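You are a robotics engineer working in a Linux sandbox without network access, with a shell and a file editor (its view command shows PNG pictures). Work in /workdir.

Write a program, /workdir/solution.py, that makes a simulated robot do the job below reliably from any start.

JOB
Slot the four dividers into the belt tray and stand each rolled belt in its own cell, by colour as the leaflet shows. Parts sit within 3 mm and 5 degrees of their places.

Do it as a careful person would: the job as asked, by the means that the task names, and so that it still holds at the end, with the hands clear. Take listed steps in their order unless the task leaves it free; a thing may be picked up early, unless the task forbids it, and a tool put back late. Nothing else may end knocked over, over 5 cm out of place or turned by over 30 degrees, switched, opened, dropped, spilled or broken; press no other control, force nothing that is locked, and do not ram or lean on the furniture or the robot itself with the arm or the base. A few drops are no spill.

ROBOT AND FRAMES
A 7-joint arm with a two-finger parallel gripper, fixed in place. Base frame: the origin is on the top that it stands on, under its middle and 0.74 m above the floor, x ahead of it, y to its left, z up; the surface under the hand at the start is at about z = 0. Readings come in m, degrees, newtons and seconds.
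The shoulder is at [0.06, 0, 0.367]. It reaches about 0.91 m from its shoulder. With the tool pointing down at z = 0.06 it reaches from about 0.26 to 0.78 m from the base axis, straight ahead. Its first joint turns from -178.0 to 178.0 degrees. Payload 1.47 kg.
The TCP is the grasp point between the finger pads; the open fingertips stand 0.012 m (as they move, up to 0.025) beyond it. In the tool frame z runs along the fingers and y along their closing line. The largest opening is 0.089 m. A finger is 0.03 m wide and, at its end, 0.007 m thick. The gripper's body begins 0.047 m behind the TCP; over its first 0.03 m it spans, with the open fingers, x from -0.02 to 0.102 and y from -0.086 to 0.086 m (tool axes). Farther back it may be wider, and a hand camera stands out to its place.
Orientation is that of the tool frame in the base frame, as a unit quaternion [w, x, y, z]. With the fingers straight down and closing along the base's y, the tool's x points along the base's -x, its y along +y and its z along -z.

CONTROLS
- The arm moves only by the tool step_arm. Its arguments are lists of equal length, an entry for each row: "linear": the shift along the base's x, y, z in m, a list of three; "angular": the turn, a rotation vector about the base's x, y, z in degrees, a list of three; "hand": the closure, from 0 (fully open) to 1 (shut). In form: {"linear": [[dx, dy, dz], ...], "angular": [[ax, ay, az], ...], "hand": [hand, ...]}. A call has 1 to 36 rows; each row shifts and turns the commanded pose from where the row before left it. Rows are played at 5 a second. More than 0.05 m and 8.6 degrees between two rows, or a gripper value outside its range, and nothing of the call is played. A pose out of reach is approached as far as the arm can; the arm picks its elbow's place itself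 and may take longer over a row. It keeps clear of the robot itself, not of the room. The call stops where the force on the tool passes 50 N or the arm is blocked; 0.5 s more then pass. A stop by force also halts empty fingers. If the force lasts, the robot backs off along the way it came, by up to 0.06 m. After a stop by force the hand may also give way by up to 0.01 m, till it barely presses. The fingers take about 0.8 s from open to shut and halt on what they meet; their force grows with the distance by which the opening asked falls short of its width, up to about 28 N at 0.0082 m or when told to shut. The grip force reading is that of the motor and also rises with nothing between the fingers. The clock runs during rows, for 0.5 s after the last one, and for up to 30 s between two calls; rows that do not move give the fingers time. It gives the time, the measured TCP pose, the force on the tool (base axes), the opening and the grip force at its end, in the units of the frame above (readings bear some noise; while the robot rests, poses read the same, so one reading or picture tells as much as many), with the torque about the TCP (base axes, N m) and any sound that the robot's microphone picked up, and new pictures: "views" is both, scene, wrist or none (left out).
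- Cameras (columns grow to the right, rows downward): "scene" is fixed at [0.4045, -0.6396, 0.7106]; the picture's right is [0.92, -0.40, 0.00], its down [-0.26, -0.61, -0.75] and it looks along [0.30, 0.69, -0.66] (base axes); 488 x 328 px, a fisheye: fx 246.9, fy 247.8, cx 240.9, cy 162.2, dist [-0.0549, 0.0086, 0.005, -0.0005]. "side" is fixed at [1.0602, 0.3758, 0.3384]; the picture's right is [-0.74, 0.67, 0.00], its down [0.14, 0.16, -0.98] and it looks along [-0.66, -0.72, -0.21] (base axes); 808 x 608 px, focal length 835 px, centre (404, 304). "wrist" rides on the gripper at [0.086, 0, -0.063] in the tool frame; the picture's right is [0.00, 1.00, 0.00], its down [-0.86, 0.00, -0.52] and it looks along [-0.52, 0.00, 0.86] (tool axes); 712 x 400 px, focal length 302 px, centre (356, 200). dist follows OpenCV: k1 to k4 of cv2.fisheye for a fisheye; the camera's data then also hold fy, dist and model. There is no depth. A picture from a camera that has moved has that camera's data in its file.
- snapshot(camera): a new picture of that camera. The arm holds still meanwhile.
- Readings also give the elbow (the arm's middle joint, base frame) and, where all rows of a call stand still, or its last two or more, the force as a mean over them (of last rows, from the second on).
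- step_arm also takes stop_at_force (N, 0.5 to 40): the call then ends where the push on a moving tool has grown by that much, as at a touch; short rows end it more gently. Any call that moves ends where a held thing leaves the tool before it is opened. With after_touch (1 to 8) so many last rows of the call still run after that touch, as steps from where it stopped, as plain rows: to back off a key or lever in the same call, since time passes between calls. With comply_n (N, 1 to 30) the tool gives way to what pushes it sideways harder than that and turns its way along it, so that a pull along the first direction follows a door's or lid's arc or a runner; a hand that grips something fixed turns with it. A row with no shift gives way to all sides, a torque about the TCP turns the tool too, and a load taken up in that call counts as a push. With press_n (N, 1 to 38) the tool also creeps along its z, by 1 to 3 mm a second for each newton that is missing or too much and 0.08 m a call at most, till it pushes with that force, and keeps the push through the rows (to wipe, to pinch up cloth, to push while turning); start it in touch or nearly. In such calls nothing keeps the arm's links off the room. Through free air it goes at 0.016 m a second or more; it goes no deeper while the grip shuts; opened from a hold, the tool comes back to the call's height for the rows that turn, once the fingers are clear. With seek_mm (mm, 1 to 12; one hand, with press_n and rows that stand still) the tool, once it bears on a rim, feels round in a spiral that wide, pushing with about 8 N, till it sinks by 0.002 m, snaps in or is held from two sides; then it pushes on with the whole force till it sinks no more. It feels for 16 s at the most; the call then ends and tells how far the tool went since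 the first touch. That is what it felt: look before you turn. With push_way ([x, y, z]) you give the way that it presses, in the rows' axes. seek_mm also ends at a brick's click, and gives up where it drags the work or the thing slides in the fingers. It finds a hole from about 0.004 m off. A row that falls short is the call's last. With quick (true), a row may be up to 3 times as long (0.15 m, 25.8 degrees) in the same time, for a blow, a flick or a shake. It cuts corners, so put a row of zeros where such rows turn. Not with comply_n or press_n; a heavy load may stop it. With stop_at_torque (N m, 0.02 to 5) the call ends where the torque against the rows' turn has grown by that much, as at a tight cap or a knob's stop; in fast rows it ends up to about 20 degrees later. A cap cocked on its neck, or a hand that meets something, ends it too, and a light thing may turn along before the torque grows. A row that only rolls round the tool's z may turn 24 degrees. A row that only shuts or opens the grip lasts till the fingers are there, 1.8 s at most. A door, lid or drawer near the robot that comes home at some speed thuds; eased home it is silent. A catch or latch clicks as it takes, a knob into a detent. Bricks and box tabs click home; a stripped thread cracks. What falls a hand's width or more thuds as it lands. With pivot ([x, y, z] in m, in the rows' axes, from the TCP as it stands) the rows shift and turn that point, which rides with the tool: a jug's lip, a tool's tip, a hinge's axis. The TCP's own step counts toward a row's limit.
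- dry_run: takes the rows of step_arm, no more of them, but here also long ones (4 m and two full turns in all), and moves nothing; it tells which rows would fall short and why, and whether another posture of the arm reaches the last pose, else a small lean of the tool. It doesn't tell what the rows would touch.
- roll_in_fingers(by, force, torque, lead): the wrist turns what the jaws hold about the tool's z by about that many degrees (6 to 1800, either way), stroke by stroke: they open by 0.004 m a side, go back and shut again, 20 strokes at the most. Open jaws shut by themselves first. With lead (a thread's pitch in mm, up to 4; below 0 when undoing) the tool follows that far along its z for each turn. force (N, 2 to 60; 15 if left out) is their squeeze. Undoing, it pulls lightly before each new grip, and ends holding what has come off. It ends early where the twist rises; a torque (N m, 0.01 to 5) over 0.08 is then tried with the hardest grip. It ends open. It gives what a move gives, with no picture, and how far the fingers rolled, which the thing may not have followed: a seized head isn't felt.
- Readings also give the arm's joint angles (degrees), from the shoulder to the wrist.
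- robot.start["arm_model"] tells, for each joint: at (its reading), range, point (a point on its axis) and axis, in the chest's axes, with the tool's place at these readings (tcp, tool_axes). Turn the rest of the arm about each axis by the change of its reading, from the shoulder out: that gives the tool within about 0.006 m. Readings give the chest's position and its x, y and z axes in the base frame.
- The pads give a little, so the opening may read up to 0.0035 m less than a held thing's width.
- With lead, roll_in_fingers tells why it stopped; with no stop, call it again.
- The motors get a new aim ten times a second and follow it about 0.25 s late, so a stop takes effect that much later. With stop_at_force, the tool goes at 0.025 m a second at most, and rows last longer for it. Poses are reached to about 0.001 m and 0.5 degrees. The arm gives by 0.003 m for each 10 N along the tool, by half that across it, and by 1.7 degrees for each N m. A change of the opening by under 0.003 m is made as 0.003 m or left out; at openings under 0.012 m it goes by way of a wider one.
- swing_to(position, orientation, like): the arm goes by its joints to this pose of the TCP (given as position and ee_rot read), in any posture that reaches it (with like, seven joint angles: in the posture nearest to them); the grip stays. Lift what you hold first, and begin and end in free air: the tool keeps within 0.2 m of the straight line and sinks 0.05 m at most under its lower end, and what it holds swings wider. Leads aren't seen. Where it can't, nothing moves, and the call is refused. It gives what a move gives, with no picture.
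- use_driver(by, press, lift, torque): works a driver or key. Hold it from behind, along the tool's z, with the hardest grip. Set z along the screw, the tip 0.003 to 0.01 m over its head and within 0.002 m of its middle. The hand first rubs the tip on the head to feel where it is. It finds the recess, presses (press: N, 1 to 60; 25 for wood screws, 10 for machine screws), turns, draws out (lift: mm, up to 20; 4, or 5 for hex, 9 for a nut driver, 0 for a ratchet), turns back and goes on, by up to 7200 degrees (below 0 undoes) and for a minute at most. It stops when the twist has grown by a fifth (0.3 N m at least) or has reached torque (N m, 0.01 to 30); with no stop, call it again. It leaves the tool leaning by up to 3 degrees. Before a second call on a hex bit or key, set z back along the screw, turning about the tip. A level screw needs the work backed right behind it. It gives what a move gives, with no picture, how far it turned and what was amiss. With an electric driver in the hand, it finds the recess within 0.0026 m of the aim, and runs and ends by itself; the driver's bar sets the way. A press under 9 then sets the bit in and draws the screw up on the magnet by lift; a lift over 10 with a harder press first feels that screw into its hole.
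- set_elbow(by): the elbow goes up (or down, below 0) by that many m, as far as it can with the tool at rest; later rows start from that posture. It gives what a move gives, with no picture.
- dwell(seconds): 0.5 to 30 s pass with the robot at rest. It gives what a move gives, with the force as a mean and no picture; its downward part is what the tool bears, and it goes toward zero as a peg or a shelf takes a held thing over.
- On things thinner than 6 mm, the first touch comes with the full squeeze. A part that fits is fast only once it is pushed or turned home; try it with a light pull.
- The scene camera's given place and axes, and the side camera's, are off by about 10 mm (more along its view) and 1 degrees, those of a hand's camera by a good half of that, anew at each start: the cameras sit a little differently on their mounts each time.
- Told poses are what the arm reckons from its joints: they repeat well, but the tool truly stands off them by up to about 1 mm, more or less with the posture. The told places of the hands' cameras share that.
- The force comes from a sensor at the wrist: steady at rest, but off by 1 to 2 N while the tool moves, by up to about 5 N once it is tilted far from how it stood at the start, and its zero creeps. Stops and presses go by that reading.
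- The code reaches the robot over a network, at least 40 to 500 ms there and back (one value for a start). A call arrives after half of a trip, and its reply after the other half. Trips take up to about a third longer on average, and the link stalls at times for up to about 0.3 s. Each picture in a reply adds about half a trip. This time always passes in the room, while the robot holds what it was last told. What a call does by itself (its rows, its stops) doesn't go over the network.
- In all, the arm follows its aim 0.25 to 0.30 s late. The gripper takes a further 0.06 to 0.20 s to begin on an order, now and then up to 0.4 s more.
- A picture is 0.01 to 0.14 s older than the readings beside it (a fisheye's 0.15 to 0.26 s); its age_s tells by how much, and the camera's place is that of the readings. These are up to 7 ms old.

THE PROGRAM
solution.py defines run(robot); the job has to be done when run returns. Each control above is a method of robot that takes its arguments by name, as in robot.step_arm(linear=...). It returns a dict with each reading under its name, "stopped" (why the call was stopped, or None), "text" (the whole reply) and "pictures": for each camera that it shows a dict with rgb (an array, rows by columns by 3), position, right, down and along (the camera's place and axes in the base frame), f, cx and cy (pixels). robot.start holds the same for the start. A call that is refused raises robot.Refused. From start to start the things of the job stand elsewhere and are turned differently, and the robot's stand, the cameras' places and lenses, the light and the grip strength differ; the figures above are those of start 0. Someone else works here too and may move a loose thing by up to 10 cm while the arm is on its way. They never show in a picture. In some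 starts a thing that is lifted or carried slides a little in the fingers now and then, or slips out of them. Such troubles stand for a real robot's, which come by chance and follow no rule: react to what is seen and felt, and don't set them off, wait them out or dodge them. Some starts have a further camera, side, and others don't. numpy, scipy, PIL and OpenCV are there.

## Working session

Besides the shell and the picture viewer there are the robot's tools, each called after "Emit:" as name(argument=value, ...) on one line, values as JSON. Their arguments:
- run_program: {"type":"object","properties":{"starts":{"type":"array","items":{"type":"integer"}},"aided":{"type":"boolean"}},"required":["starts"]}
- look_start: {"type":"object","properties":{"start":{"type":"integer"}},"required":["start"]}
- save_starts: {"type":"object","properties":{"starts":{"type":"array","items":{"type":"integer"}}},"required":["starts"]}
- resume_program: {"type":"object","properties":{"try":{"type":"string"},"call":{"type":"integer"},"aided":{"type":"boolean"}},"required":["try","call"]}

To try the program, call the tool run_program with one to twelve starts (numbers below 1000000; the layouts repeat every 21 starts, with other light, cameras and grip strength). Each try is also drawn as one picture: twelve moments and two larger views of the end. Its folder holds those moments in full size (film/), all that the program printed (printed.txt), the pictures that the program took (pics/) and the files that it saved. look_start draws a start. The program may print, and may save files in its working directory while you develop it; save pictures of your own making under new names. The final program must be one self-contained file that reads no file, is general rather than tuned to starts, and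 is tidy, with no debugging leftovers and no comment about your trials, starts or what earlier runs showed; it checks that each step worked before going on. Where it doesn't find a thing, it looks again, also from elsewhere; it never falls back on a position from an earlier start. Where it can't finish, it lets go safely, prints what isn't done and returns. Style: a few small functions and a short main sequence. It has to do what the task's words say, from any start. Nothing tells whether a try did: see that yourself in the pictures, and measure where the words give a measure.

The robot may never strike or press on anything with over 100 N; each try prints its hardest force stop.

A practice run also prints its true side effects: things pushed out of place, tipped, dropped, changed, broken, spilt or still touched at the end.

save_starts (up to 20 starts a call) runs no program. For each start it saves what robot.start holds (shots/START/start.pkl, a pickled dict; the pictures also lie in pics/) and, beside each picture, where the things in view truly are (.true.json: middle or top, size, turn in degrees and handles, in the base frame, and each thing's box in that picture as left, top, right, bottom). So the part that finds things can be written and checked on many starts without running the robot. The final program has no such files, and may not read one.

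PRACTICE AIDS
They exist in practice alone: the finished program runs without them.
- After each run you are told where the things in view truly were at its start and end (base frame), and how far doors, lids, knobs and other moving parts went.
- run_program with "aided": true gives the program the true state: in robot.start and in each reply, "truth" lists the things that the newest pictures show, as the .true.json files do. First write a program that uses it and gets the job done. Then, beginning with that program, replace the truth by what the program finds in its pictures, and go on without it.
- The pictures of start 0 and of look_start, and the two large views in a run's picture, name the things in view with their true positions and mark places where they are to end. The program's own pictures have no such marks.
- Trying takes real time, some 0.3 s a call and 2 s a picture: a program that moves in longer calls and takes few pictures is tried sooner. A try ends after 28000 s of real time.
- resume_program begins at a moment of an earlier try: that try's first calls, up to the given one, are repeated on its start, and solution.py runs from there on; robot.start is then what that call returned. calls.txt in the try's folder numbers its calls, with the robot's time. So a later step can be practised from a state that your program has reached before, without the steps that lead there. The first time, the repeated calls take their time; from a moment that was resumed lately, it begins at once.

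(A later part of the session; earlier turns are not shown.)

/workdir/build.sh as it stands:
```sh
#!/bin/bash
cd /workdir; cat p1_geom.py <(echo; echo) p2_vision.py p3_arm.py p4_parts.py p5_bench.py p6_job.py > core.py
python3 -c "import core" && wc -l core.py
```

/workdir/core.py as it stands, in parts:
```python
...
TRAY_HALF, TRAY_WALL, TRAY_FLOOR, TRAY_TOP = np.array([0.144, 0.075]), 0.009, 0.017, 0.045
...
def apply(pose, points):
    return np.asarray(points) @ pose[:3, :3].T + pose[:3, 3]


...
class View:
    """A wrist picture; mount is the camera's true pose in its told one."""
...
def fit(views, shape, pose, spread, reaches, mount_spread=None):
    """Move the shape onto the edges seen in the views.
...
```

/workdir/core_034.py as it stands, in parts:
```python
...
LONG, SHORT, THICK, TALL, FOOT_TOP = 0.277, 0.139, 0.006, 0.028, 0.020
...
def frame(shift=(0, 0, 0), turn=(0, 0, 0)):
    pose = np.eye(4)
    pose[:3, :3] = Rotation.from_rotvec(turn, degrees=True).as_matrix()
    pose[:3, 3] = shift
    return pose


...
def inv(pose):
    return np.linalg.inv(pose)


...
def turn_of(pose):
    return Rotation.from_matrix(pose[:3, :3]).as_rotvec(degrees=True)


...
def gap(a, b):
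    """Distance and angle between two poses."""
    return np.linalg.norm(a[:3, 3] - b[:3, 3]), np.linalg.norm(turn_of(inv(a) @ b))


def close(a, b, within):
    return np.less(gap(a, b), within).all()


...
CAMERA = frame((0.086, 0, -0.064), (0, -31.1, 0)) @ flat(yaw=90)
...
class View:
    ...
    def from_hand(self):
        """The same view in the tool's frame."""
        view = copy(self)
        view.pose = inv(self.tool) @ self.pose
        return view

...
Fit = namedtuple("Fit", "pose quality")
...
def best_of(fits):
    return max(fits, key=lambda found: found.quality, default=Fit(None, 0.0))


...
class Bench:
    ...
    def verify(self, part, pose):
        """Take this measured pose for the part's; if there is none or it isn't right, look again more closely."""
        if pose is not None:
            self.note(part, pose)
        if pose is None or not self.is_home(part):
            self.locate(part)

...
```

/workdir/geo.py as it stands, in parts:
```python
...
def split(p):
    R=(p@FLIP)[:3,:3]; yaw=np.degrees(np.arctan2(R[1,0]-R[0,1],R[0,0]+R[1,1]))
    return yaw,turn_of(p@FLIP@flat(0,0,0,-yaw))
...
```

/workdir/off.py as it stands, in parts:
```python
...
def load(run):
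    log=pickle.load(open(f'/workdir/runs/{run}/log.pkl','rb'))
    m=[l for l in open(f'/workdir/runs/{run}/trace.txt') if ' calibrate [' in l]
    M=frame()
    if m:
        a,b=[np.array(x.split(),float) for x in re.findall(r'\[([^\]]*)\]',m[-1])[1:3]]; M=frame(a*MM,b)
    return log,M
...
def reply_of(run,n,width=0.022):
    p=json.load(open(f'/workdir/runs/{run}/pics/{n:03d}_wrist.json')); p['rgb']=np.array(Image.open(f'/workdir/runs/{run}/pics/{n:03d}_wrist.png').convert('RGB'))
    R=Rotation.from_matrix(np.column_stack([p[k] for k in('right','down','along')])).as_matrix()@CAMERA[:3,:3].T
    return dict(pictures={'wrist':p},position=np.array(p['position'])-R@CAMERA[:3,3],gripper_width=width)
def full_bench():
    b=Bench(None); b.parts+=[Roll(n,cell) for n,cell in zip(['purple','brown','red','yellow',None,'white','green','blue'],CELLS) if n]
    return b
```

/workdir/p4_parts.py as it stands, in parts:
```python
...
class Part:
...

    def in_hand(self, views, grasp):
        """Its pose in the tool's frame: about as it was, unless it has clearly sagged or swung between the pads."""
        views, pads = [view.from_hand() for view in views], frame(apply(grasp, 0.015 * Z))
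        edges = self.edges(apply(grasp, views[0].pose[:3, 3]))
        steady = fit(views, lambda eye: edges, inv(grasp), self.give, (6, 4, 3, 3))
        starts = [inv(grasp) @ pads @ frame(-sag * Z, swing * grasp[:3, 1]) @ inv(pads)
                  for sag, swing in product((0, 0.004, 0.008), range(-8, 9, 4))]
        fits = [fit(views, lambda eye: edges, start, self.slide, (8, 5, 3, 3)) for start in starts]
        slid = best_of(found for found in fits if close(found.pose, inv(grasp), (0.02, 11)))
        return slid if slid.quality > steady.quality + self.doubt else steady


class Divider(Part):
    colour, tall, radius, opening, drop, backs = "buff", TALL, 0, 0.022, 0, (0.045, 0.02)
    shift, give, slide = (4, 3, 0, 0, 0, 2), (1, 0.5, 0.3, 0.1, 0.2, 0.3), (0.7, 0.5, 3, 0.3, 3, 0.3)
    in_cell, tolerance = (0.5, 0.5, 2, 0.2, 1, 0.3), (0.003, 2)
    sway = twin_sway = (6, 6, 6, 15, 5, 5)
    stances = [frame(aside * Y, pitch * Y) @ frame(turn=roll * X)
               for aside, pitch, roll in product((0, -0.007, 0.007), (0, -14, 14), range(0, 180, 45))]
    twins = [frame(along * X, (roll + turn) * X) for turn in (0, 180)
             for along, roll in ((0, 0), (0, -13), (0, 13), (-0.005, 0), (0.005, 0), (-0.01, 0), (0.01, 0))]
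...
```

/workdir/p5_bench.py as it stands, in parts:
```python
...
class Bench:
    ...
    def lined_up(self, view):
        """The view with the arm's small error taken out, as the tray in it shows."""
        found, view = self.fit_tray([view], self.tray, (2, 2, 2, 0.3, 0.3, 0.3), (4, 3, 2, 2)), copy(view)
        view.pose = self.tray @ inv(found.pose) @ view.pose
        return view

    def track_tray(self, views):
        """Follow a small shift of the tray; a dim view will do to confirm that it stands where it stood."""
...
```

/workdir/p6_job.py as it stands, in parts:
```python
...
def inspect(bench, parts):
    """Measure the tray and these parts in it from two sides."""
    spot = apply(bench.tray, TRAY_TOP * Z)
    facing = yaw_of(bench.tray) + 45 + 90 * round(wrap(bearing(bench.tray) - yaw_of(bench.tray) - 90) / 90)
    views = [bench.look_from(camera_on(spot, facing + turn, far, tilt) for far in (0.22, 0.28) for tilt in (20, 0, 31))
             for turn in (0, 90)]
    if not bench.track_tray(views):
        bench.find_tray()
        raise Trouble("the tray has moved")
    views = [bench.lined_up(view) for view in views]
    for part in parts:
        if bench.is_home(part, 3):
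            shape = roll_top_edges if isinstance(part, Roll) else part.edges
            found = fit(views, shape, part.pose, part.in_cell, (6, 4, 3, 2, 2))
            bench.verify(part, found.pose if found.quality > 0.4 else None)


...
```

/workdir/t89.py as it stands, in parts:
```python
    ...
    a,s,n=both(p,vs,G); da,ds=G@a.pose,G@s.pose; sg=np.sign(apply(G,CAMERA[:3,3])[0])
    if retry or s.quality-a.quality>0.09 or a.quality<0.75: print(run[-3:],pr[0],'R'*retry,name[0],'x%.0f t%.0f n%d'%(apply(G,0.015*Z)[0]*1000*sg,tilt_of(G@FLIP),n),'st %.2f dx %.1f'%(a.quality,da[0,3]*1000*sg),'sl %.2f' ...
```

```bash
cd /workdir && cat > t90.py <<'EOF'
from off import *
# inspect-view qualities of dividers
res=[]
for run,M,T,_ in pickle.load(open(f'v/pairs_{sys.argv[1]}.pkl','rb')):
    ns=sorted(int(f.split('_')[0]) for f in os.listdir(f'runs/{run}/pics') if f.endswith('wrist.png')); ns=[n for n in ns if n>40]
    spot=apply(T,TRAY_TOP*Z); ok=[]
    for n in ns:
        p=json.load(open(f'runs/{run}/pics/{n:03d}_wrist.json')); d=spot-np.array(p['position']); r=np.linalg.norm(d)
        ok.append(min(abs(r-0.22),abs(r-0.28))<0.008 and np.linalg.norm(d-r*np.array(p['along']))<0.015)
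    prs=[(a,b) for a,b,x,y in zip(ns,ns[1:],ok,ok[1:]) if x and y]
    line_=[]
    for k,pr in enumerate(prs):
        if k==0: continue
        b=full_bench(); b.tray=T
        for p in b.parts[:4]: p.pose=T@p.seats[0]
        vs=[View(reply_of(run,n,0.022 if k==1 else 0.061),M) for n in pr]
        t=b.track_tray(vs); vs=[b.lined_up(v) for v in vs]
        qs=[fit(vs,p.edges,p.pose,p.in_cell,(6,4,3,2,2)).quality for p in b.parts[:4]]
        line_.append('%d:'%pr[0]+'!'*(not t)+','.join('%d'%(100*q) for q in qs))
    print(run[-3:],*line_,flush=True)
EOF
export OMP_NUM_THREADS=1; (python t90.py a > o0.txt 2>&1 &) ; timeout 560 python t90.py b > o1.txt 2>&1; while pgrep -f t90.py >/dev/null; do sleep 3; done; cat o0.txt o1.txt
```

```text
665 172:80,92,93,93 418:77,87,91,91
666 177:78,87,87,84 370:71,81,83,81 408:71,81,84,81
667 183:78,82,82,87 383:72,79,81,81
668 188:72,82,83,80 464:64,78,79,76
669 205:77,85,85,88 506:70,81,81,82
670 178:75,83,85,86 338:!60,21,23,22 604:!55,26,29,26
671 178:66,74,80,82 457:57,65,68,61
672 177:77,82,85,86 448:69,78,81,78
673 191:74,86,88,92 366:68,82,84,84
674 199:75,82,85,85 372:69,78,79,78
675 177:78,84,86,89 359:77,82,83,85
676 190:76,91,92,93 391:70,83,86,87
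689 436:72,26,88,89
690 183:75,87,90,93 418:71,82,82,81
691 224:74,82,84,85 399:65,78,77,77
692 178:73,84,88,89 379:66,80,82,81
693 176:69,78,79,77 381:56,70,69,63
694 181:70,80,77,78 378:58,71,71,68 394:58,72,73,67
695 185:73,87,90,90 383:68,81,84,82
696 175:75,81,82,85 366:66,77,77,77
697 178:73,85,88,89 377:63,78,81,80
677 183:76,87,90,91 362:69,82,84,85
678 171:72,79,80,82 347:59,74,74,71
679 172:72,81,83,83 355:63,75,78,75 389:67,77,80,75
680 180:70,81,80,88 388:62,74,77,76
681 189:75,86,86,88 367:73,80,80,81
682 181:80,88,89,89 354:73,82,86,86
683 180:74,80,81,86 386:63,72,72,74
684 180:80,88,87,91 522:76,84,86,88 555:74,84,86,88
685 181:76,83,83,85 355:71,80,81,79
686 169:67,76,79,79 344:59,70,69,67
687 188:70,80,83,85 419:58,72,74,71
688 200:77,89,90,93 370:71,83,85,87
```

```bash
cd /workdir && cat ed.py build.sh && python - <<'EOF'
s=open('p4_parts.py').read()
old=s[s.index('    def in_hand(self, views, grasp):'):s.index('class Divider(Part):')]
new='''    def in_hand(self, views, grasp):
        """Its pose in the tool's frame: about as it was, unless it has clearly sagged or swung between the pads."""
        views, pads = [view.from_hand() for view in views], frame(apply(grasp, 0.015 * Z))
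        eye = views[0].pose[:3, 3]
        edges = self.edges(apply(grasp, eye))

        def slid_by(sag, swing):
            """Edges that a slide turns out of sight would pass for their neighbours, so they don't count."""
            start = inv(grasp) @ pads @ frame(-sag * Z, swing * grasp[:3, 1]) @ inv(pads)
            pose, quality = fit(views, lambda _: edges, start, self.slide, (8, 5, 3, 3))
            return Fit(pose, quality * min(1, len(self.edges(apply(inv(pose), eye)).at) / len(edges.at)))

        steady = fit(views, lambda _: edges, inv(grasp), self.give, (6, 4, 3, 3))
        fits = [slid_by(*slide) for slide in product((0, 0.004, 0.008), range(-8, 9, 4))]
        slid = best_of(found for found in fits if close(found.pose, inv(grasp), (0.02, 11)))
        return slid if slid.quality > steady.quality + self.doubt else steady


'''
open('p4_parts.py','w').write(s.replace(old,new))
s=open('p6_job.py').read()
old='''            bench.verify(part, found.pose if found.quality > 0.4 else None)
'''
new='''            # From straight above, a divider up on the walls would look like one in its grooves.
            part.astray = isinstance(part, Divider) and found.quality <= 0.4
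            bench.verify(part, found.pose if found.quality > 0.4 else None)
'''
assert old in s
open('p6_job.py','w').write(s.replace(old,new))
EOF
./build.sh; cat > t91.py <<'EOF'
from off import *
import core_034
cs=pickle.load(open('v/inhand.pkl','rb'))[int(sys.argv[1])::2]
for run,pr,L,G,M,retry,name in cs:
    p=Divider('x',L,0,0); o=core_034.Divider('x',L,0,0); vs=[View(reply_of(run,n,0.005),M) for n in pr]
    s=p.in_hand(vs,G); a=o.in_hand(vs,G); ds=G@s.pose; sg=np.sign(apply(G,CAMERA[:3,3])[0])
    if gap(a.pose,s.pose)[1]>0.1 or abs(turn_of(ds)[1])>1 or abs(ds[2,3])>0.001: print(run[-3:],pr[0],'R'*retry,'LONG' if L==LONG else '','old q%.2f p%.1f'%(a.quality,turn_of(G@a.pose)[1]*sg),'new q%.2f'%s.quality,'%.1f %.1f p%.1f'%(ds[0,3]*1000*sg,ds[2,3]*1000,turn_of(ds)[1]*sg),flush=True)
EOF
export OMP_NUM_THREADS=1; (python t91.py 0 > o0.txt 2>&1 &) ; timeout 560 python t91.py 1 > o1.txt 2>&1; while pgrep -f t91.py >/dev/null; do sleep 3; done; cat o0.txt o1.txt | sort
```

```text
def sub(f,a,b):
    s=open(f).read(); assert s.count(a)==1,(f,a,s.count(a)); open(f,'w').write(s.replace(a,b))
def between(f,a,b,new):
    s=open(f).read(); assert s.count(a)==1,(f,a,s.count(a)); i=s.index(a); j=s.index(b,i+1) if b else len(s); open(f,'w').write(s[:i]+new+s[j:])
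#!/bin/bash
cd /workdir; cat p1_geom.py <(echo; echo) p2_vision.py p3_arm.py p4_parts.py p5_bench.py p6_job.py > core.py
python3 -c "import core" && wc -l core.py
1611 core.py
665 52  LONG old q0.86 p0.3 new q0.86 -0.6 1.1 p0.3
667 51  LONG old q0.75 p2.2 new q0.75 0.3 -1.0 p2.2
669 52  LONG old q0.72 p-0.4 new q0.72 -0.6 -5.1 p-0.4
669 61 R LONG old q0.71 p-0.5 new q0.71 0.4 -3.3 p-0.5
670 291   old q0.63 p2.7 new q0.63 0.6 -6.9 p2.7
670 293 R  old q0.62 p9.7 new q0.62 1.2 1.0 p9.7
670 295 R  old q0.65 p3.7 new q0.65 0.8 -5.6 p3.7
673 61 R LONG old q0.81 p4.9 new q0.81 1.0 -0.5 p4.9
674 131   old q0.95 p-3.1 new q0.95 0.2 -0.7 p-3.1
674 140 R  old q0.90 p-3.1 new q0.90 -0.1 -2.6 p-3.1
678 53  LONG old q0.73 p0.3 new q0.73 0.4 -2.7 p0.3
688 172 R  old q0.92 p-9.2 new q0.92 -0.8 6.0 p-9.2
688 183 R  old q0.94 p-9.0 new q0.94 -0.8 6.1 p-9.0
689 166   old q0.97 p7.7 new q0.76 0.4 0.0 p0.0
689 177 R  old q0.80 p8.5 new q0.59 -0.7 0.1 p-0.0
689 188 R  old q0.82 p8.5 new q0.62 -0.7 0.1 p-0.0
689 200 R  old q0.79 p8.7 new q0.59 0.4 0.0 p-0.0
689 247   old q0.86 p8.5 new q0.68 -0.9 0.0 p0.0
689 276 R  old q0.83 p8.4 new q0.66 -0.6 -0.0 p0.0
689 308   old q0.97 p7.9 new q0.74 0.0 0.0 p0.0
689 319 R  old q0.77 p8.7 new q0.60 -1.0 0.1 p-0.0
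689 330 R  old q0.78 p8.7 new q0.61 -1.0 0.1 p-0.0
689 411   old q0.65 p7.4 new q0.51 0.9 3.6 p7.4
691 76 R LONG old q0.65 p-1.9 new q0.65 0.3 0.6 p-1.9
691 90 R LONG old q0.76 p-7.2 new q0.76 -0.3 0.7 p-7.2
693 100   old q0.94 p-1.9 new q0.94 -1.0 0.2 p-1.9
```

```bash
cd /workdir && cp core.py core_036.py && cp core.py solution.py && : > extra.txt && awk 'length>120' solution.py | wc -l && python -m pyflakes solution.py 2>&1 | head -3; df -h /workdir | tail -1
```

```text
0
python3.13: No module named pyflakes
/dev/vda        252G  5.0G   77G   7% /
```

Emit:
run_program(starts=[689,706,707,708,709,710,711,712,713,714,715,716], aided=false)

```text
start 689: the program ran to its end; ended at 587 s after 344 calls; force stops 0; side effects: none; picture: runs/036_start689/film.png
truly, at the start (base frame, m): long divider middle [0.395, 0.37, 0.025], turned -90.0 degrees; short divider middle [0.345, 0.56, 0.025], turned 0.0 degrees; short divider middle [0.345, 0.61, 0.025], turned 0.0 degrees; short divider middle [0.345, 0.66, 0.025], turned 0.0 degrees; purple belt roll middle [0.289, 0.182, 0.029], turned -2.0 degrees; brown belt roll middle [0.168, 0.676, 0.029], turned -71.0 degrees; red belt roll middle [0.381, 0.15, 0.029], turned 175.0 degrees; yellow belt roll middle [0.198, 0.131, 0.029], turned -173.0 degrees; blue belt roll middle [0.21, 0.56, 0.029], turned 77.0 degrees; green belt roll middle [0.277, 0.111, 0.029], turned -14.0 degrees; white belt roll middle [0.388, 0.056, 0.029], turned 21.0 degrees; leaflet middle [0.543, 0.384, 0.133], turned -88.0 degrees; belt tray middle [0.255, 0.37, 0.028], turned -90.0 degrees; belt board middle [0.29, 0.37, 0.01], turned -90.0 degrees
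truly, at the end (base frame, m): long divider middle [0.255, 0.37, 0.031], turned -90.0 degrees; short divider middle [0.255, 0.439, 0.031], turned 0.0 degrees; short divider middle [0.256, 0.37, 0.031], turned 0.0 degrees; short divider middle [0.255, 0.301, 0.031], turned 0.0 degrees; purple belt roll middle [0.288, 0.473, 0.035], turned -151.0 degrees; brown belt roll middle [0.288, 0.405, 0.035], turned -151.0 degrees; red belt roll middle [0.288, 0.336, 0.035], turned -152.0 degrees; yellow belt roll middle [0.288, 0.267, 0.035], turned -151.0 degrees; blue belt roll middle [0.22, 0.474, 0.035], turned -153.0 degrees; green belt roll middle [0.219, 0.404, 0.035], turned -151.0 degrees; white belt roll middle [0.219, 0.336, 0.035], turned -152.0 degrees; belt tray middle [0.255, 0.37, 0.028], turned -90.0 degrees; belt board middle [0.29, 0.37, 0.01], turned -90.0 degrees; leaflet middle [0.543, 0.384, 0.133], turned -88.0 degrees
Going on, as the fingers missed the purple belt.

start 706: the program ran to its end; ended at 614 s after 319 calls; force stops 0; side effects: none; picture: runs/036_start706/film.png
truly, at the start (base frame, m): long divider middle [0.395, 0.42, 0.025], turned -90.0 degrees; short divider middle [0.345, 0.61, 0.025], turned 0.0 degrees; short divider middle [0.345, 0.66, 0.025], turned 0.0 degrees; short divider middle [0.345, 0.71, 0.025], turned 0.0 degrees; purple belt roll middle [0.273, 0.23, 0.029], turned -8.0 degrees; brown belt roll middle [0.163, 0.726, 0.029], turned -113.0 degrees; red belt roll middle [0.379, 0.231, 0.029], turned 41.0 degrees; yellow belt roll middle [0.198, 0.181, 0.029], turned -173.0 degrees; blue belt roll middle [0.174, 0.616, 0.029], turned 61.0 degrees; green belt roll middle [0.228,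 0.105, 0.029], turned -70.0 degrees; white belt roll middle [0.324, 0.103, 0.029], turned 27.0 degrees; leaflet middle [0.535, 0.42, 0.133], turned -90.0 degrees
truly, at the end (base frame, m): long divider middle [0.255, 0.42, 0.031], turned -90.0 degrees; short divider middle [0.255, 0.489, 0.031], turned 0.0 degrees; short divider middle [0.255, 0.42, 0.031], turned 0.0 degrees; short divider middle [0.254, 0.351, 0.031], turned 0.0 degrees; purple belt roll middle [0.288, 0.522, 0.035], turned -151.0 degrees; brown belt roll middle [0.289, 0.454, 0.035], turned -150.0 degrees; red belt roll middle [0.288, 0.386, 0.035], turned -152.0 degrees; yellow belt roll middle [0.288, 0.317, 0.035], turned -154.0 degrees; blue belt roll middle [0.219, 0.523, 0.035], turned -151.0 degrees; green belt roll middle [0.219, 0.454, 0.035], turned -151.0 degrees; white belt roll middle [0.219, 0.385, 0.035], turned -150.0 degrees; belt tray middle [0.255, 0.42, 0.028], turned -90.0 degrees; belt board middle [0.29, 0.42, 0.01], turned -90.0 degrees; leaflet middle [0.535, 0.42, 0.133], turned -90.0 degrees

start 707: the program ran to its end; ended at 587 s after 322 calls; force stops 0; side effects: none; picture: runs/036_start707/film.png
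truly, at the start (base frame, m): long divider middle [0.395, 0.37, 0.025], turned -90.0 degrees; short divider middle [0.345, 0.56, 0.025], turned 0.0 degrees; short divider middle [0.345, 0.61, 0.025], turned 0.0 degrees; short divider middle [0.345, 0.66, 0.025], turned 0.0 degrees; purple belt roll middle [0.288, 0.165, 0.029], turned -150.0 degrees; brown belt roll middle [0.208, 0.654, 0.029], turned -125.0 degrees; red belt roll middle [0.378, 0.17, 0.029], turned -156.0 degrees; yellow belt roll middle [0.198, 0.131, 0.029], turned -173.0 degrees; blue belt roll middle [0.175, 0.575, 0.029], turned -173.0 degrees; green belt roll middle [0.288, 0.079, 0.029], turned -130.0 degrees; white belt roll middle [0.412, 0.095, 0.029], turned 89.0 degrees; belt tray middle [0.255, 0.37, 0.028], turned -90.0 degrees; belt board middle [0.29, 0.37, 0.01], turned -90.0 degrees; leaflet middle [0.535, 0.37, 0.133], turned -90.0 degrees
truly, at the end (base frame, m): long divider middle [0.255, 0.371, 0.031], turned -90.0 degrees; short divider middle [0.255, 0.44, 0.031], turned 0.0 degrees; short divider middle [0.255, 0.371, 0.031], turned 0.0 degrees; short divider middle [0.255, 0.302, 0.031], turned 0.0 degrees; purple belt roll middle [0.287, 0.475, 0.035], turned -150.0 degrees; brown belt roll middle [0.288, 0.406, 0.035], turned -150.0 degrees; red belt roll middle [0.287, 0.337, 0.035], turned -150.0 degrees; yellow belt roll middle [0.287, 0.268, 0.035], turned -151.0 degrees; blue belt roll middle [0.219, 0.474, 0.035], turned -151.0 degrees; green belt roll middle [0.218, 0.406, 0.035], turned -154.0 degrees; white belt roll middle [0.219, 0.336, 0.035], turned -151.0 degrees; belt tray middle [0.255, 0.371, 0.028], turned -90.0 degrees; belt board middle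 [0.29, 0.37, 0.01], turned -90.0 degrees; leaflet middle [0.535, 0.37, 0.133], turned -90.0 degrees
Going on, as the red belt has moved.

start 708: the program ran to its end; ended at 985 s after 491 calls; force stops 0; side effects: none; picture: runs/036_start708/film.png
truly, at the start (base frame, m): long divider middle [0.395, 0.42, 0.025], turned -90.0 degrees; short divider middle [0.345, 0.61, 0.025], turned 0.0 degrees; short divider middle [0.345, 0.66, 0.025], turned 0.0 degrees; short divider middle [0.345, 0.71, 0.025], turned 0.0 degrees; purple belt roll middle [0.288, 0.215, 0.029], turned -150.0 degrees; brown belt roll middle [0.189, 0.694, 0.029], turned 92.0 degrees; red belt roll middle [0.369, 0.233, 0.029], turned -170.0 degrees; yellow belt roll middle [0.198, 0.181, 0.029], turned -173.0 degrees; blue belt roll middle [0.148, 0.616, 0.029], turned -79.0 degrees; green belt roll middle [0.288, 0.129, 0.029], turned -130.0 degrees; white belt roll middle [0.388, 0.106, 0.029], turned -177.0 degrees; belt tray middle [0.255, 0.42, 0.028], turned -90.0 degrees; belt board middle [0.29, 0.42, 0.01], turned -90.0 degrees
truly, at the end (base frame, m): long divider middle [0.255, 0.421, 0.031], turned -90.0 degrees; short divider middle [0.255, 0.49, 0.031], turned 0.0 degrees; short divider middle [0.255, 0.421, 0.031], turned 0.0 degrees; short divider middle [0.254, 0.352, 0.031], turned 0.0 degrees; purple belt roll middle [0.287, 0.524, 0.035], turned -150.0 degrees; brown belt roll middle [0.288, 0.455, 0.035], turned -151.0 degrees; red belt roll middle [0.287, 0.386, 0.035], turned -151.0 degrees; yellow belt roll middle [0.287, 0.316, 0.035], turned -154.0 degrees; blue belt roll middle [0.219, 0.524, 0.035], turned -149.0 degrees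; green belt roll middle [0.219, 0.455, 0.035], turned -150.0 degrees; white belt roll middle [0.218, 0.386, 0.035], turned -151.0 degrees; belt tray middle [0.255, 0.421, 0.028], turned -90.0 degrees; belt board middle [0.29, 0.42, 0.01], turned -90.0 degrees; leaflet middle [0.543, 0.37, 0.133], turned -92.0 degrees
Going on, as the brown belt slipped out.
Going on, as the green belt slipped out.
Going on, as the green belt isn't in its place yet.
Going on, as the green belt isn't in its place yet.
Going on, as the green belt isn't in its place yet.
Going on, as the green belt isn't in its place yet.

start 709: the program ran to its end; ended at 792 s after 464 calls; force stops 0; side effects: none; picture: runs/036_start709/film.png
truly, at the start (base frame, m): long divider middle [0.395, 0.42, 0.025], turned -90.0 degrees; short divider middle [0.345, 0.61, 0.025], turned 0.0 degrees; short divider middle [0.345, 0.66, 0.025], turned 0.0 degrees; short divider middle [0.345, 0.71, 0.025], turned 0.0 degrees; purple belt roll middle [0.288, 0.215, 0.029], turned -150.0 degrees; brown belt roll middle [0.151, 0.713, 0.029], turned 69.0 degrees; red belt roll middle [0.378, 0.22, 0.029], turned -156.0 degrees; yellow belt roll middle [0.198, 0.181, 0.029], turned -173.0 degrees; blue belt roll middle [0.203, 0.619, 0.029], turned -138.0 degrees; green belt roll middle [0.255, 0.103, 0.029], turned -10.0 degrees; white belt roll middle [0.378, 0.135, 0.029], turned -168.0 degrees; belt tray middle [0.255, 0.42, 0.028], turned -90.0 degrees; belt board middle [0.29, 0.42, 0.01], turned -90.0 degrees; leaflet middle [0.537, 0.371, 0.133], turned -91.0 degrees
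truly, at the end (base frame, m): long divider middle [0.256, 0.42, 0.031], turned -90.0 degrees; short divider middle [0.256, 0.489, 0.031], turned 0.0 degrees; short divider middle [0.256, 0.42, 0.031], turned 0.0 degrees; short divider middle [0.256, 0.351, 0.031], turned 0.0 degrees; purple belt roll middle [0.288, 0.524, 0.035], turned -151.0 degrees; brown belt roll middle [0.288, 0.454, 0.035], turned -150.0 degrees; red belt roll middle [0.288, 0.385, 0.035], turned -151.0 degrees; yellow belt roll middle [0.288, 0.316, 0.035], turned -151.0 degrees; blue belt roll middle [0.219, 0.523, 0.035], turned -150.0 degrees; green belt roll middle [0.218, 0.454, 0.035], turned -154.0 degrees; white belt roll middle [0.218, 0.385, 0.035], turned -152.0 degrees; belt tray middle [0.255, 0.42, 0.028], turned -90.0 degrees; belt board middle [0.29, 0.42, 0.01], turned -90.0 degrees; leaflet middle [0.537, 0.371, 0.133], turned -91.0 degrees
Going on, as the brown belt slipped out.
Going on, as the brown belt isn't in its place yet.
Going on, as the green belt slipped out.
Going on, as the green belt slipped out.

start 710: the program ran to its end; ended at 628 s after 391 calls; force stops 0; side effects: none; picture: runs/036_start710/film.png
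truly, at the start (base frame, m): long divider middle [0.395, 0.37, 0.025], turned -90.0 degrees; short divider middle [0.345, 0.56, 0.025], turned 0.0 degrees; short divider middle [0.345, 0.61, 0.025], turned 0.0 degrees; short divider middle [0.345, 0.66, 0.025], turned 0.0 degrees; purple belt roll middle [0.289, 0.182, 0.029], turned -2.0 degrees; brown belt roll middle [0.168, 0.676, 0.029], turned -71.0 degrees; red belt roll middle [0.381, 0.15, 0.029], turned 175.0 degrees; yellow belt roll middle [0.198, 0.131, 0.029], turned -173.0 degrees; blue belt roll middle [0.21, 0.56, 0.029], turned 77.0 degrees; green belt roll middle [0.277, 0.111, 0.029], turned -14.0 degrees; white belt roll middle [0.388, 0.056, 0.029], turned 21.0 degrees; belt tray middle [0.255, 0.37, 0.028], turned -90.0 degrees; belt board middle [0.29, 0.37, 0.01], turned -90.0 degrees; leaflet middle [0.543, 0.384, 0.133], turned -88.0 degrees
truly, at the end (base frame, m): long divider middle [0.255, 0.37, 0.031], turned -90.0 degrees; short divider middle [0.255, 0.44, 0.031], turned 0.0 degrees; short divider middle [0.255, 0.371, 0.031], turned 0.0 degrees; short divider middle [0.255, 0.302, 0.031], turned 0.0 degrees; purple belt roll middle [0.287, 0.474, 0.035], turned -151.0 degrees; brown belt roll middle [0.287, 0.405, 0.035], turned -152.0 degrees; red belt roll middle [0.287, 0.337, 0.035], turned -151.0 degrees; yellow belt roll middle [0.287, 0.267, 0.035], turned -154.0 degrees; blue belt roll middle [0.22, 0.475, 0.035], turned -152.0 degrees; green belt roll middle [0.219, 0.405, 0.035], turned -151.0 degrees; white belt roll middle [0.219, 0.336, 0.035], turned -152.0 degrees; belt tray middle [0.255, 0.37, 0.028], turned -90.0 degrees; belt board middle [0.29, 0.37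, 0.01], turned -90.0 degrees; leaflet middle [0.543, 0.384, 0.133], turned -88.0 degrees
Going on, as the yellow belt has moved.

start 711: the program ran to its end; ended at 532 s after 332 calls; force stops 0; side effects: none; picture: runs/036_start711/film.png
truly, at the start (base frame, m): long divider middle [0.42, -0.395, 0.025], turned 180.0 degrees; short divider middle [0.61, -0.345, 0.025], turned -90.0 degrees; short divider middle [0.66, -0.345, 0.025], turned -90.0 degrees; short divider middle [0.71, -0.345, 0.025], turned -90.0 degrees; purple belt roll middle [0.215, -0.288, 0.029], turned 120.0 degrees; brown belt roll middle [0.721, -0.135, 0.026], turned 6.0 degrees; red belt roll middle [0.22, -0.378, 0.029], turned 114.0 degrees; yellow belt roll middle [0.181, -0.198, 0.029], turned 97.0 degrees; blue belt roll middle [0.628, -0.186, 0.029], turned -102.0 degrees; green belt roll middle [0.123, -0.322, 0.029], turned 177.0 degrees; white belt roll middle [0.122, -0.414, 0.029], turned 52.0 degrees; belt tray middle [0.42, -0.255, 0.028], turned 180.0 degrees; belt board middle [0.42, -0.29, 0.01], turned 180.0 degrees; leaflet middle [0.42, -0.535, 0.133], turned 180.0 degrees
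truly, at the end (base frame, m): long divider middle [0.42, -0.255, 0.031], turned -180.0 degrees; short divider middle [0.489, -0.255, 0.031], turned 90.0 degrees; short divider middle [0.42, -0.255, 0.031], turned -90.0 degrees; short divider middle [0.351, -0.256, 0.031], turned -90.0 degrees; purple belt roll middle [0.524, -0.287, 0.035], turned 119.0 degrees; brown belt roll middle [0.454, -0.287, 0.035], turned 120.0 degrees; red belt roll middle [0.386, -0.287, 0.035], turned 119.0 degrees; yellow belt roll middle [0.317, -0.288, 0.035], turned 119.0 degrees; blue belt roll middle [0.524, -0.218, 0.035], turned 119.0 degrees; green belt roll middle [0.454, -0.218, 0.035], turned 119.0 degrees; white belt roll middle [0.385, -0.219, 0.035], turned 119.0 degrees; belt tray middle [0.42, -0.255, 0.028], turned -180.0 degrees; belt board middle [0.42, -0.29, 0.01], turned 180.0 degrees; leaflet middle [0.42, -0.535, 0.133], turned 180.0 degrees

start 712: the program ran to its end; ended at 544 s after 348 calls; force stops 0; side effects: none; picture: runs/036_start712/film.png
truly, at the start (base frame, m): long divider middle [0.395, 0.37, 0.025], turned -90.0 degrees; short divider middle [0.345, 0.56, 0.025], turned 0.0 degrees; short divider middle [0.345, 0.61, 0.025], turned 0.0 degrees; short divider middle [0.345, 0.66, 0.025], turned 0.0 degrees; purple belt roll middle [0.288, 0.165, 0.029], turned -150.0 degrees; brown belt roll middle [0.165, 0.667, 0.029], turned -56.0 degrees; red belt roll middle [0.378, 0.17, 0.029], turned -156.0 degrees; yellow belt roll middle [0.198, 0.131, 0.029], turned -173.0 degrees; blue belt roll middle [0.203, 0.569, 0.029], turned -138.0 degrees; green belt roll middle [0.273, 0.067, 0.029], turned 131.0 degrees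; white belt roll middle [0.378, 0.085, 0.029], turned -168.0 degrees; belt tray middle [0.255, 0.37, 0.028], turned -90.0 degrees; belt board middle [0.29, 0.37, 0.01], turned -90.0 degrees; leaflet middle [0.543, 0.356, 0.133], turned -92.0 degrees
truly, at the end (base frame, m): long divider middle [0.255, 0.37, 0.031], turned -90.0 degrees; short divider middle [0.255, 0.44, 0.031], turned 0.0 degrees; short divider middle [0.255, 0.371, 0.031], turned 0.0 degrees; short divider middle [0.256, 0.301, 0.031], turned 0.0 degrees; purple belt roll middle [0.288, 0.474, 0.035], turned -151.0 degrees; brown belt roll middle [0.287, 0.405, 0.035], turned -154.0 degrees; red belt roll middle [0.287, 0.336, 0.035], turned -150.0 degrees; yellow belt roll middle [0.288, 0.267, 0.035], turned -153.0 degrees; blue belt roll middle [0.218, 0.473, 0.035], turned -150.0 degrees; green belt roll middle [0.218, 0.404, 0.035], turned -153.0 degrees; white belt roll middle [0.219, 0.335, 0.035], turned -150.0 degrees; belt tray middle [0.255, 0.37, 0.028], turned -90.0 degrees; belt board middle [0.29, 0.37, 0.01], turned -90.0 degrees; leaflet middle [0.543, 0.356, 0.133], turned -92.0 degrees

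start 713: the program ran to its end; ended at 619 s after 389 calls; force stops 0; side effects: none; picture: runs/036_start713/film.png
truly, at the start (base frame, m): long divider middle [0.395, 0.42, 0.025], turned -90.0 degrees; short divider middle [0.345, 0.61, 0.025], turned 0.0 degrees; short divider middle [0.345, 0.66, 0.025], turned 0.0 degrees; short divider middle [0.345, 0.71, 0.025], turned 0.0 degrees; purple belt roll middle [0.288, 0.215, 0.029], turned -150.0 degrees; brown belt roll middle [0.175, 0.7, 0.029], turned 172.0 degrees; red belt roll middle [0.378, 0.22, 0.029], turned -156.0 degrees; yellow belt roll middle [0.213, 0.232, 0.029], turned 83.0 degrees; blue belt roll middle [0.163, 0.623, 0.029], turned 157.0 degrees; green belt roll middle [0.288, 0.129, 0.029], turned -130.0 degrees; white belt roll middle [0.38, 0.105, 0.029], turned -169.0 degrees; belt tray middle [0.255, 0.42, 0.028], turned -90.0 degrees; belt board middle [0.29, 0.42, 0.01], turned -90.0 degrees
truly, at the end (base frame, m): long divider middle [0.255, 0.421, 0.031], turned -90.0 degrees; short divider middle [0.255, 0.49, 0.031], turned 0.0 degrees; short divider middle [0.256, 0.421, 0.031], turned 0.0 degrees; short divider middle [0.255, 0.352, 0.031], turned 0.0 degrees; purple belt roll middle [0.286, 0.524, 0.035], turned -154.0 degrees; brown belt roll middle [0.288, 0.456, 0.035], turned -151.0 degrees; red belt roll middle [0.288, 0.387, 0.035], turned -150.0 degrees; yellow belt roll middle [0.288, 0.317, 0.035], turned -150.0 degrees; blue belt roll middle [0.218, 0.523, 0.035], turned -151.0 degrees; green belt roll middle [0.219, 0.456, 0.035], turned -153.0 degrees; white belt roll middle [0.219, 0.387, 0.035], turned -153.0 degrees; belt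 tray middle [0.255, 0.42, 0.028], turned -90.0 degrees; belt board middle [0.29, 0.42, 0.01], turned -90.0 degrees; leaflet middle [0.535, 0.42, 0.133], turned -90.0 degrees
Going on, as the fingers missed the green belt.
Going on, as the green belt isn't in its place yet.

start 714: the program ran to its end; ended at 800 s after 473 calls; force stops 0; side effects: none; picture: runs/036_start714/film.png
truly, at the start (base frame, m): long divider middle [0.42, -0.395, 0.025], turned 180.0 degrees; short divider middle [0.61, -0.345, 0.025], turned -90.0 degrees; short divider middle [0.66, -0.345, 0.025], turned -90.0 degrees; short divider middle [0.71, -0.345, 0.025], turned -90.0 degrees; purple belt roll middle [0.215, -0.288, 0.029], turned 120.0 degrees; brown belt roll middle [0.715, -0.181, 0.029], turned 24.0 degrees; red belt roll middle [0.238, -0.387, 0.029], turned -169.0 degrees; yellow belt roll middle [0.181, -0.198, 0.029], turned 97.0 degrees; blue belt roll middle [0.611, -0.168, 0.029], turned -173.0 degrees; green belt roll middle [0.105, -0.299, 0.029], turned 130.0 degrees; white belt roll middle [0.135, -0.398, 0.029], turned -110.0 degrees; belt tray middle [0.42, -0.255, 0.028], turned 180.0 degrees; belt board middle [0.42, -0.29, 0.01], turned 180.0 degrees; leaflet middle [0.42, -0.535, 0.133], turned 180.0 degrees
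truly, at the end (base frame, m): long divider middle [0.42, -0.255, 0.031], turned 180.0 degrees; short divider middle [0.488, -0.255, 0.031], turned 90.0 degrees; short divider middle [0.419, -0.255, 0.031], turned -90.0 degrees; short divider middle [0.351, -0.255, 0.031], turned -90.0 degrees; purple belt roll middle [0.523, -0.289, 0.035], turned 118.0 degrees; brown belt roll middle [0.453, -0.288, 0.035], turned 118.0 degrees; red belt roll middle [0.384, -0.289, 0.035], turned 118.0 degrees; yellow belt roll middle [0.316, -0.288, 0.035], turned 119.0 degrees; blue belt roll middle [0.523, -0.22, 0.035], turned 117.0 degrees; green belt roll middle [0.455, -0.219, 0.035], turned 120.0 degrees; white belt roll middle [0.386, -0.218, 0.035], turned 118.0 degrees; belt tray middle [0.42, -0.255, 0.028], turned 180.0 degrees; belt board middle [0.42, -0.29, 0.01], turned 180.0 degrees; leaflet middle [0.42, -0.535, 0.133], turned 180.0 degrees
Going on, as the right short divider slipped out.
Going on, as the fingers missed the brown belt.
Going on, as the white belt slipped out.
Going on, as the green belt slipped out.

start 715: the program ran to its end; ended at 585 s after 316 calls; force stops 0; side effects: none; picture: runs/036_start715/film.png
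truly, at the start (base frame, m): long divider middle [0.395, 0.37, 0.025], turned -90.0 degrees; short divider middle [0.345, 0.56, 0.025], turned 0.0 degrees; short divider middle [0.345, 0.61, 0.025], turned 0.0 degrees; short divider middle [0.345, 0.66, 0.025], turned 0.0 degrees; purple belt roll middle [0.282, 0.159, 0.029], turned 121.0 degrees; brown belt roll middle [0.208, 0.654, 0.029], turned -125.0 degrees; red belt roll middle [0.373, 0.155, 0.029], turned 177.0 degrees; yellow belt roll middle [0.198, 0.131, 0.029], turned -173.0 degrees; blue belt roll middle [0.171, 0.569, 0.029], turned -2.0 degrees; green belt roll middle [0.267, 0.07, 0.029], turned -173.0 degrees; white belt roll middle [0.378, 0.085, 0.029], turned -168.0 degrees; leaflet middle [0.535, 0.37, 0.133], turned -90.0 degrees; belt board middle [0.29, 0.37, 0.01], turned -90.0 degrees; belt tray middle [0.255, 0.37, 0.028], turned -90.0 degrees
truly, at the end (base frame, m): long divider middle [0.255, 0.37, 0.031], turned -90.0 degrees; short divider middle [0.255, 0.44, 0.031], turned 0.0 degrees; short divider middle [0.256, 0.371, 0.031], turned 0.0 degrees; short divider middle [0.255, 0.302, 0.031], turned 0.0 degrees; purple belt roll middle [0.288, 0.473, 0.035], turned -151.0 degrees; brown belt roll middle [0.289, 0.405, 0.035], turned -151.0 degrees; red belt roll middle [0.288, 0.336, 0.035], turned -151.0 degrees; yellow belt roll middle [0.289, 0.267, 0.035], turned -151.0 degrees; blue belt roll middle [0.219, 0.473, 0.035], turned -151.0 degrees; green belt roll middle [0.219, 0.404, 0.035], turned -151.0 degrees; white belt roll middle [0.22, 0.335, 0.035], turned -151.0 degrees; belt tray middle [0.255, 0.37, 0.028], turned -90.0 degrees; belt board middle [0.29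, 0.37, 0.01], turned -90.0 degrees; leaflet middle [0.535, 0.37, 0.133], turned -90.0 degrees

start 716: the program ran to its end; ended at 576 s after 345 calls; force stops 0; side effects: none; picture: runs/036_start716/film.png
truly, at the start (base frame, m): long divider middle [0.42, -0.395, 0.025], turned 180.0 degrees; short divider middle [0.61, -0.345, 0.025], turned -90.0 degrees; short divider middle [0.66, -0.345, 0.025], turned -90.0 degrees; short divider middle [0.71, -0.345, 0.025], turned -90.0 degrees; purple belt roll middle [0.215, -0.288, 0.029], turned 120.0 degrees; brown belt roll middle [0.721, -0.132, 0.025], turned -77.0 degrees; red belt roll middle [0.22, -0.378, 0.029], turned 114.0 degrees; yellow belt roll middle [0.181, -0.198, 0.029], turned 97.0 degrees; blue belt roll middle [0.619, -0.203, 0.029], turned 132.0 degrees; green belt roll middle [0.103, -0.248, 0.029], turned 97.0 degrees; white belt roll middle [0.147, -0.367, 0.029], turned -103.0 degrees; leaflet middle [0.471, -0.536, 0.133], turned -180.0 degrees; belt board middle [0.42, -0.29, 0.01], turned 180.0 degrees; belt tray middle [0.42, -0.255, 0.028], turned 180.0 degrees
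truly, at the end (base frame, m): long divider middle [0.421, -0.255, 0.031], turned 180.0 degrees; short divider middle [0.49, -0.255, 0.031], turned 90.0 degrees; short divider middle [0.421, -0.255, 0.031], turned -90.0 degrees; short divider middle [0.352, -0.254, 0.031], turned -90.0 degrees; purple belt roll middle [0.524, -0.288, 0.035], turned 119.0 degrees; brown belt roll middle [0.455, -0.287, 0.035], turned 119.0 degrees; red belt roll middle [0.387, -0.287, 0.035], turned 120.0 degrees; yellow belt roll middle [0.318, -0.288, 0.035], turned 120.0 degrees; blue belt roll middle [0.524, -0.218, 0.035], turned 120.0 degrees; green belt roll middle [0.455, -0.219, 0.035], turned 119.0 degrees; white belt roll middle [0.387, -0.219, 0.035], turned 118.0 degrees; belt tray middle [0.42, -0.255, 0.028], turned 180.0 degrees; belt board middle [0.42, -0.29, 0.01], turned 180.0 degrees; leaflet middle [0.471, -0.536, 0.133], turned -180.0 degrees
Going on, as the fingers missed the white belt.
```

```bash
cd /workdir; cat judge.py; head -c 900 judge6.py
```

```text
import numpy as np
# start: tray(x,y,yaw); long, 3 shorts, purple brown red yellow blue green white  (x,y,yaw in mm/deg), typed from run 023's report
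D={504:"419 -255 180|420 -256 180|489 -255 90|420 -255 -90|351 -256 -90|523 -288 117|455 -288 118|386 -289 119|316 -289 121|522 -219 116|453 -219 117|385 -219 119",
505:"255 370 -90|255 370 -90|255 439 0|255 371 0|255 302 0|288 474 -151|287 405 -150|288 336 -154|288 267 -151|219 473 -151|219 404 -151|219 336 -151",
506:"420 -255 180|420 -255 180|489 -256 90|421 -255 -90|351 -255 -90|524 -288 119|454 -288 118|386 -287 117|317 -288 117|524 -220 118|455 -219 117|387 -219 118",
507:"478 117 -135|478 117 -135|526 166 135|478 117 135|429 67 -45|573 166 166|526 117 165|477 68 166|429 20 163|526 215 165|477 167 164|427 118 162",
508:"255 420 -90|255 420 -90|256 489 0|255 421 0|255 351 0|288 524 -151|287 455 -153|288 385 -154|288 317 -152|218 523 -151|220 455 -152|218 386 -151",
509:"255 420 -90|255 420 -90|255 489 0|255 420 180|255 351 0|287 523 -151|289 454 -150|289 386 -150|287 316 -153|218 524 -153|219 455 -151|218 385 -151",
510:"255 371 -90|256 371 -90|256 440 0|256 371 0|256 302 0|288 475 -151|288 406 -151|288 337 -151|289 269 -150|219 474 -150|219 406 -154|219 337 -153",
511:"255 320 -90|255 320 -90|255 389 0|255 320 0|255 250 0|287 423 -149|287 355 -151|287 286 -150|287 217 -152|217 423 -148|218 354 -153|219 286 -150",
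512:"255 420 -90|255 420 -90|255 489 0|255 420 0|255 351 0|288 524 -151|288 455 -151|288 386 -154|288 317 -151|219 524 -152|220 455 -151|218 386 -152",
513:"478 117 -135|478 117 -135|527 165 135|478 117 135|429 68 -45|576 167 164|527 118 164|477 70 164|428 21 164|525 216 163|476 168 161|427 119 164",
514:"255 420 -90|255 420 -90|256 490 0|255 420 0|256 352 0|288 524 -151|288 454 -151|288 385 -152|289 317 -152|219 523 -151|218 455 -151|219 386 -151",
515:"420 -255 180|420 -256 180|489 -256 90|421 -256 -90|351 -256 -90|524 -288 120|455 -288 119|386 -288 120|317 -289 119|523 -219 120|454 -219 116|386 -219 117"}
R=lambda a:np.array([[np.cos(np.radians(a)),-np.sin(np.radians(a))],[np.sin(np.radians(a)),np.cos(np.radians(a))]])
seats=[(0,0,0),(-69,0,90),(0,0,90),(69,0,90)]+[(x,34.5,-61) for x in(-103.5,-34.5,34.5,103.5)]+[(x,-34.5,-61) for x in(-103.5,-34.5,34.5)]
def judge(D):
  allo=[]
  for s,t in D.items():
    v=[np.array(p.split(),float) for p in t.split('|')]; T=v[0]; dd=[];do=[];db=[];da=[]
    for i,(p,seat) in enumerate(zip(v[1:],seats)):
        q=R(-T[2])@(p[:2]-T[:2])-seat[:2]; a=p[2]-T[2]-seat[2]
        if i<4: dd.append(np.hypot(*q)); da.append(abs((a+90)%180-90))
        else: o=q-R(p[2]-T[2])@(2.3,-0.7); allo.append(o); db.append(np.hypot(*q)); do.append(np.hypot(*o)); da.append(abs((a+180)%360-180))
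    print(s,'div %.1f mm  roll axis %.1f mm  roll box-centre %.1f mm  turn %.0f'%(max(dd),max(do),max(db),max(da)))
  print('mean axis offset',np.mean(allo,0).round(2),'sd',np.std(allo,0).round(2))
judge(D)
import io,contextlib
with contextlib.redirect_stdout(io.StringIO()): from judge import judge
D={677:"255 420 -90|255 420 -90|255 489 0|255 420 0|255 351 0|287 524 -151|287 454 -151|288 386 -151|286 317 -153|219 524 -152|219 455 -151|218 386 -151",
678:"255 370 -90|255 370 -90|255 440 0|256 371 0|255 302 0|288 474 -151|288 405 -151|288 336 -151|288 267 -151|219 474 -151|219 405 -152|218 337 -154",
679:"255 320 -90|255 320 -90|255 389 0|255 320 0|255 251 0|287 423 -151|288 355 -150|287 285 -151|288 217 -153|219 423 -151|219 354 -151|218 285 -151",
680:"255 420 -90|256 420 -90|256 490 0|256 420 0|256 352 0|288 524 -151|288 456 -151|288 387 -153|288 317 -153|219 524 -150|219 455 -148|219 386 -151",
681:"477 117 -135|477 117 -135|526 166 135|478 117 135|429 68 -45|574 166 162|525 118 165|476 70 165|427 20 164|524 216 165|476 166 164|427 118 164",
682:"255 420 -90|255 421 -90|255 490 0|255 421
```

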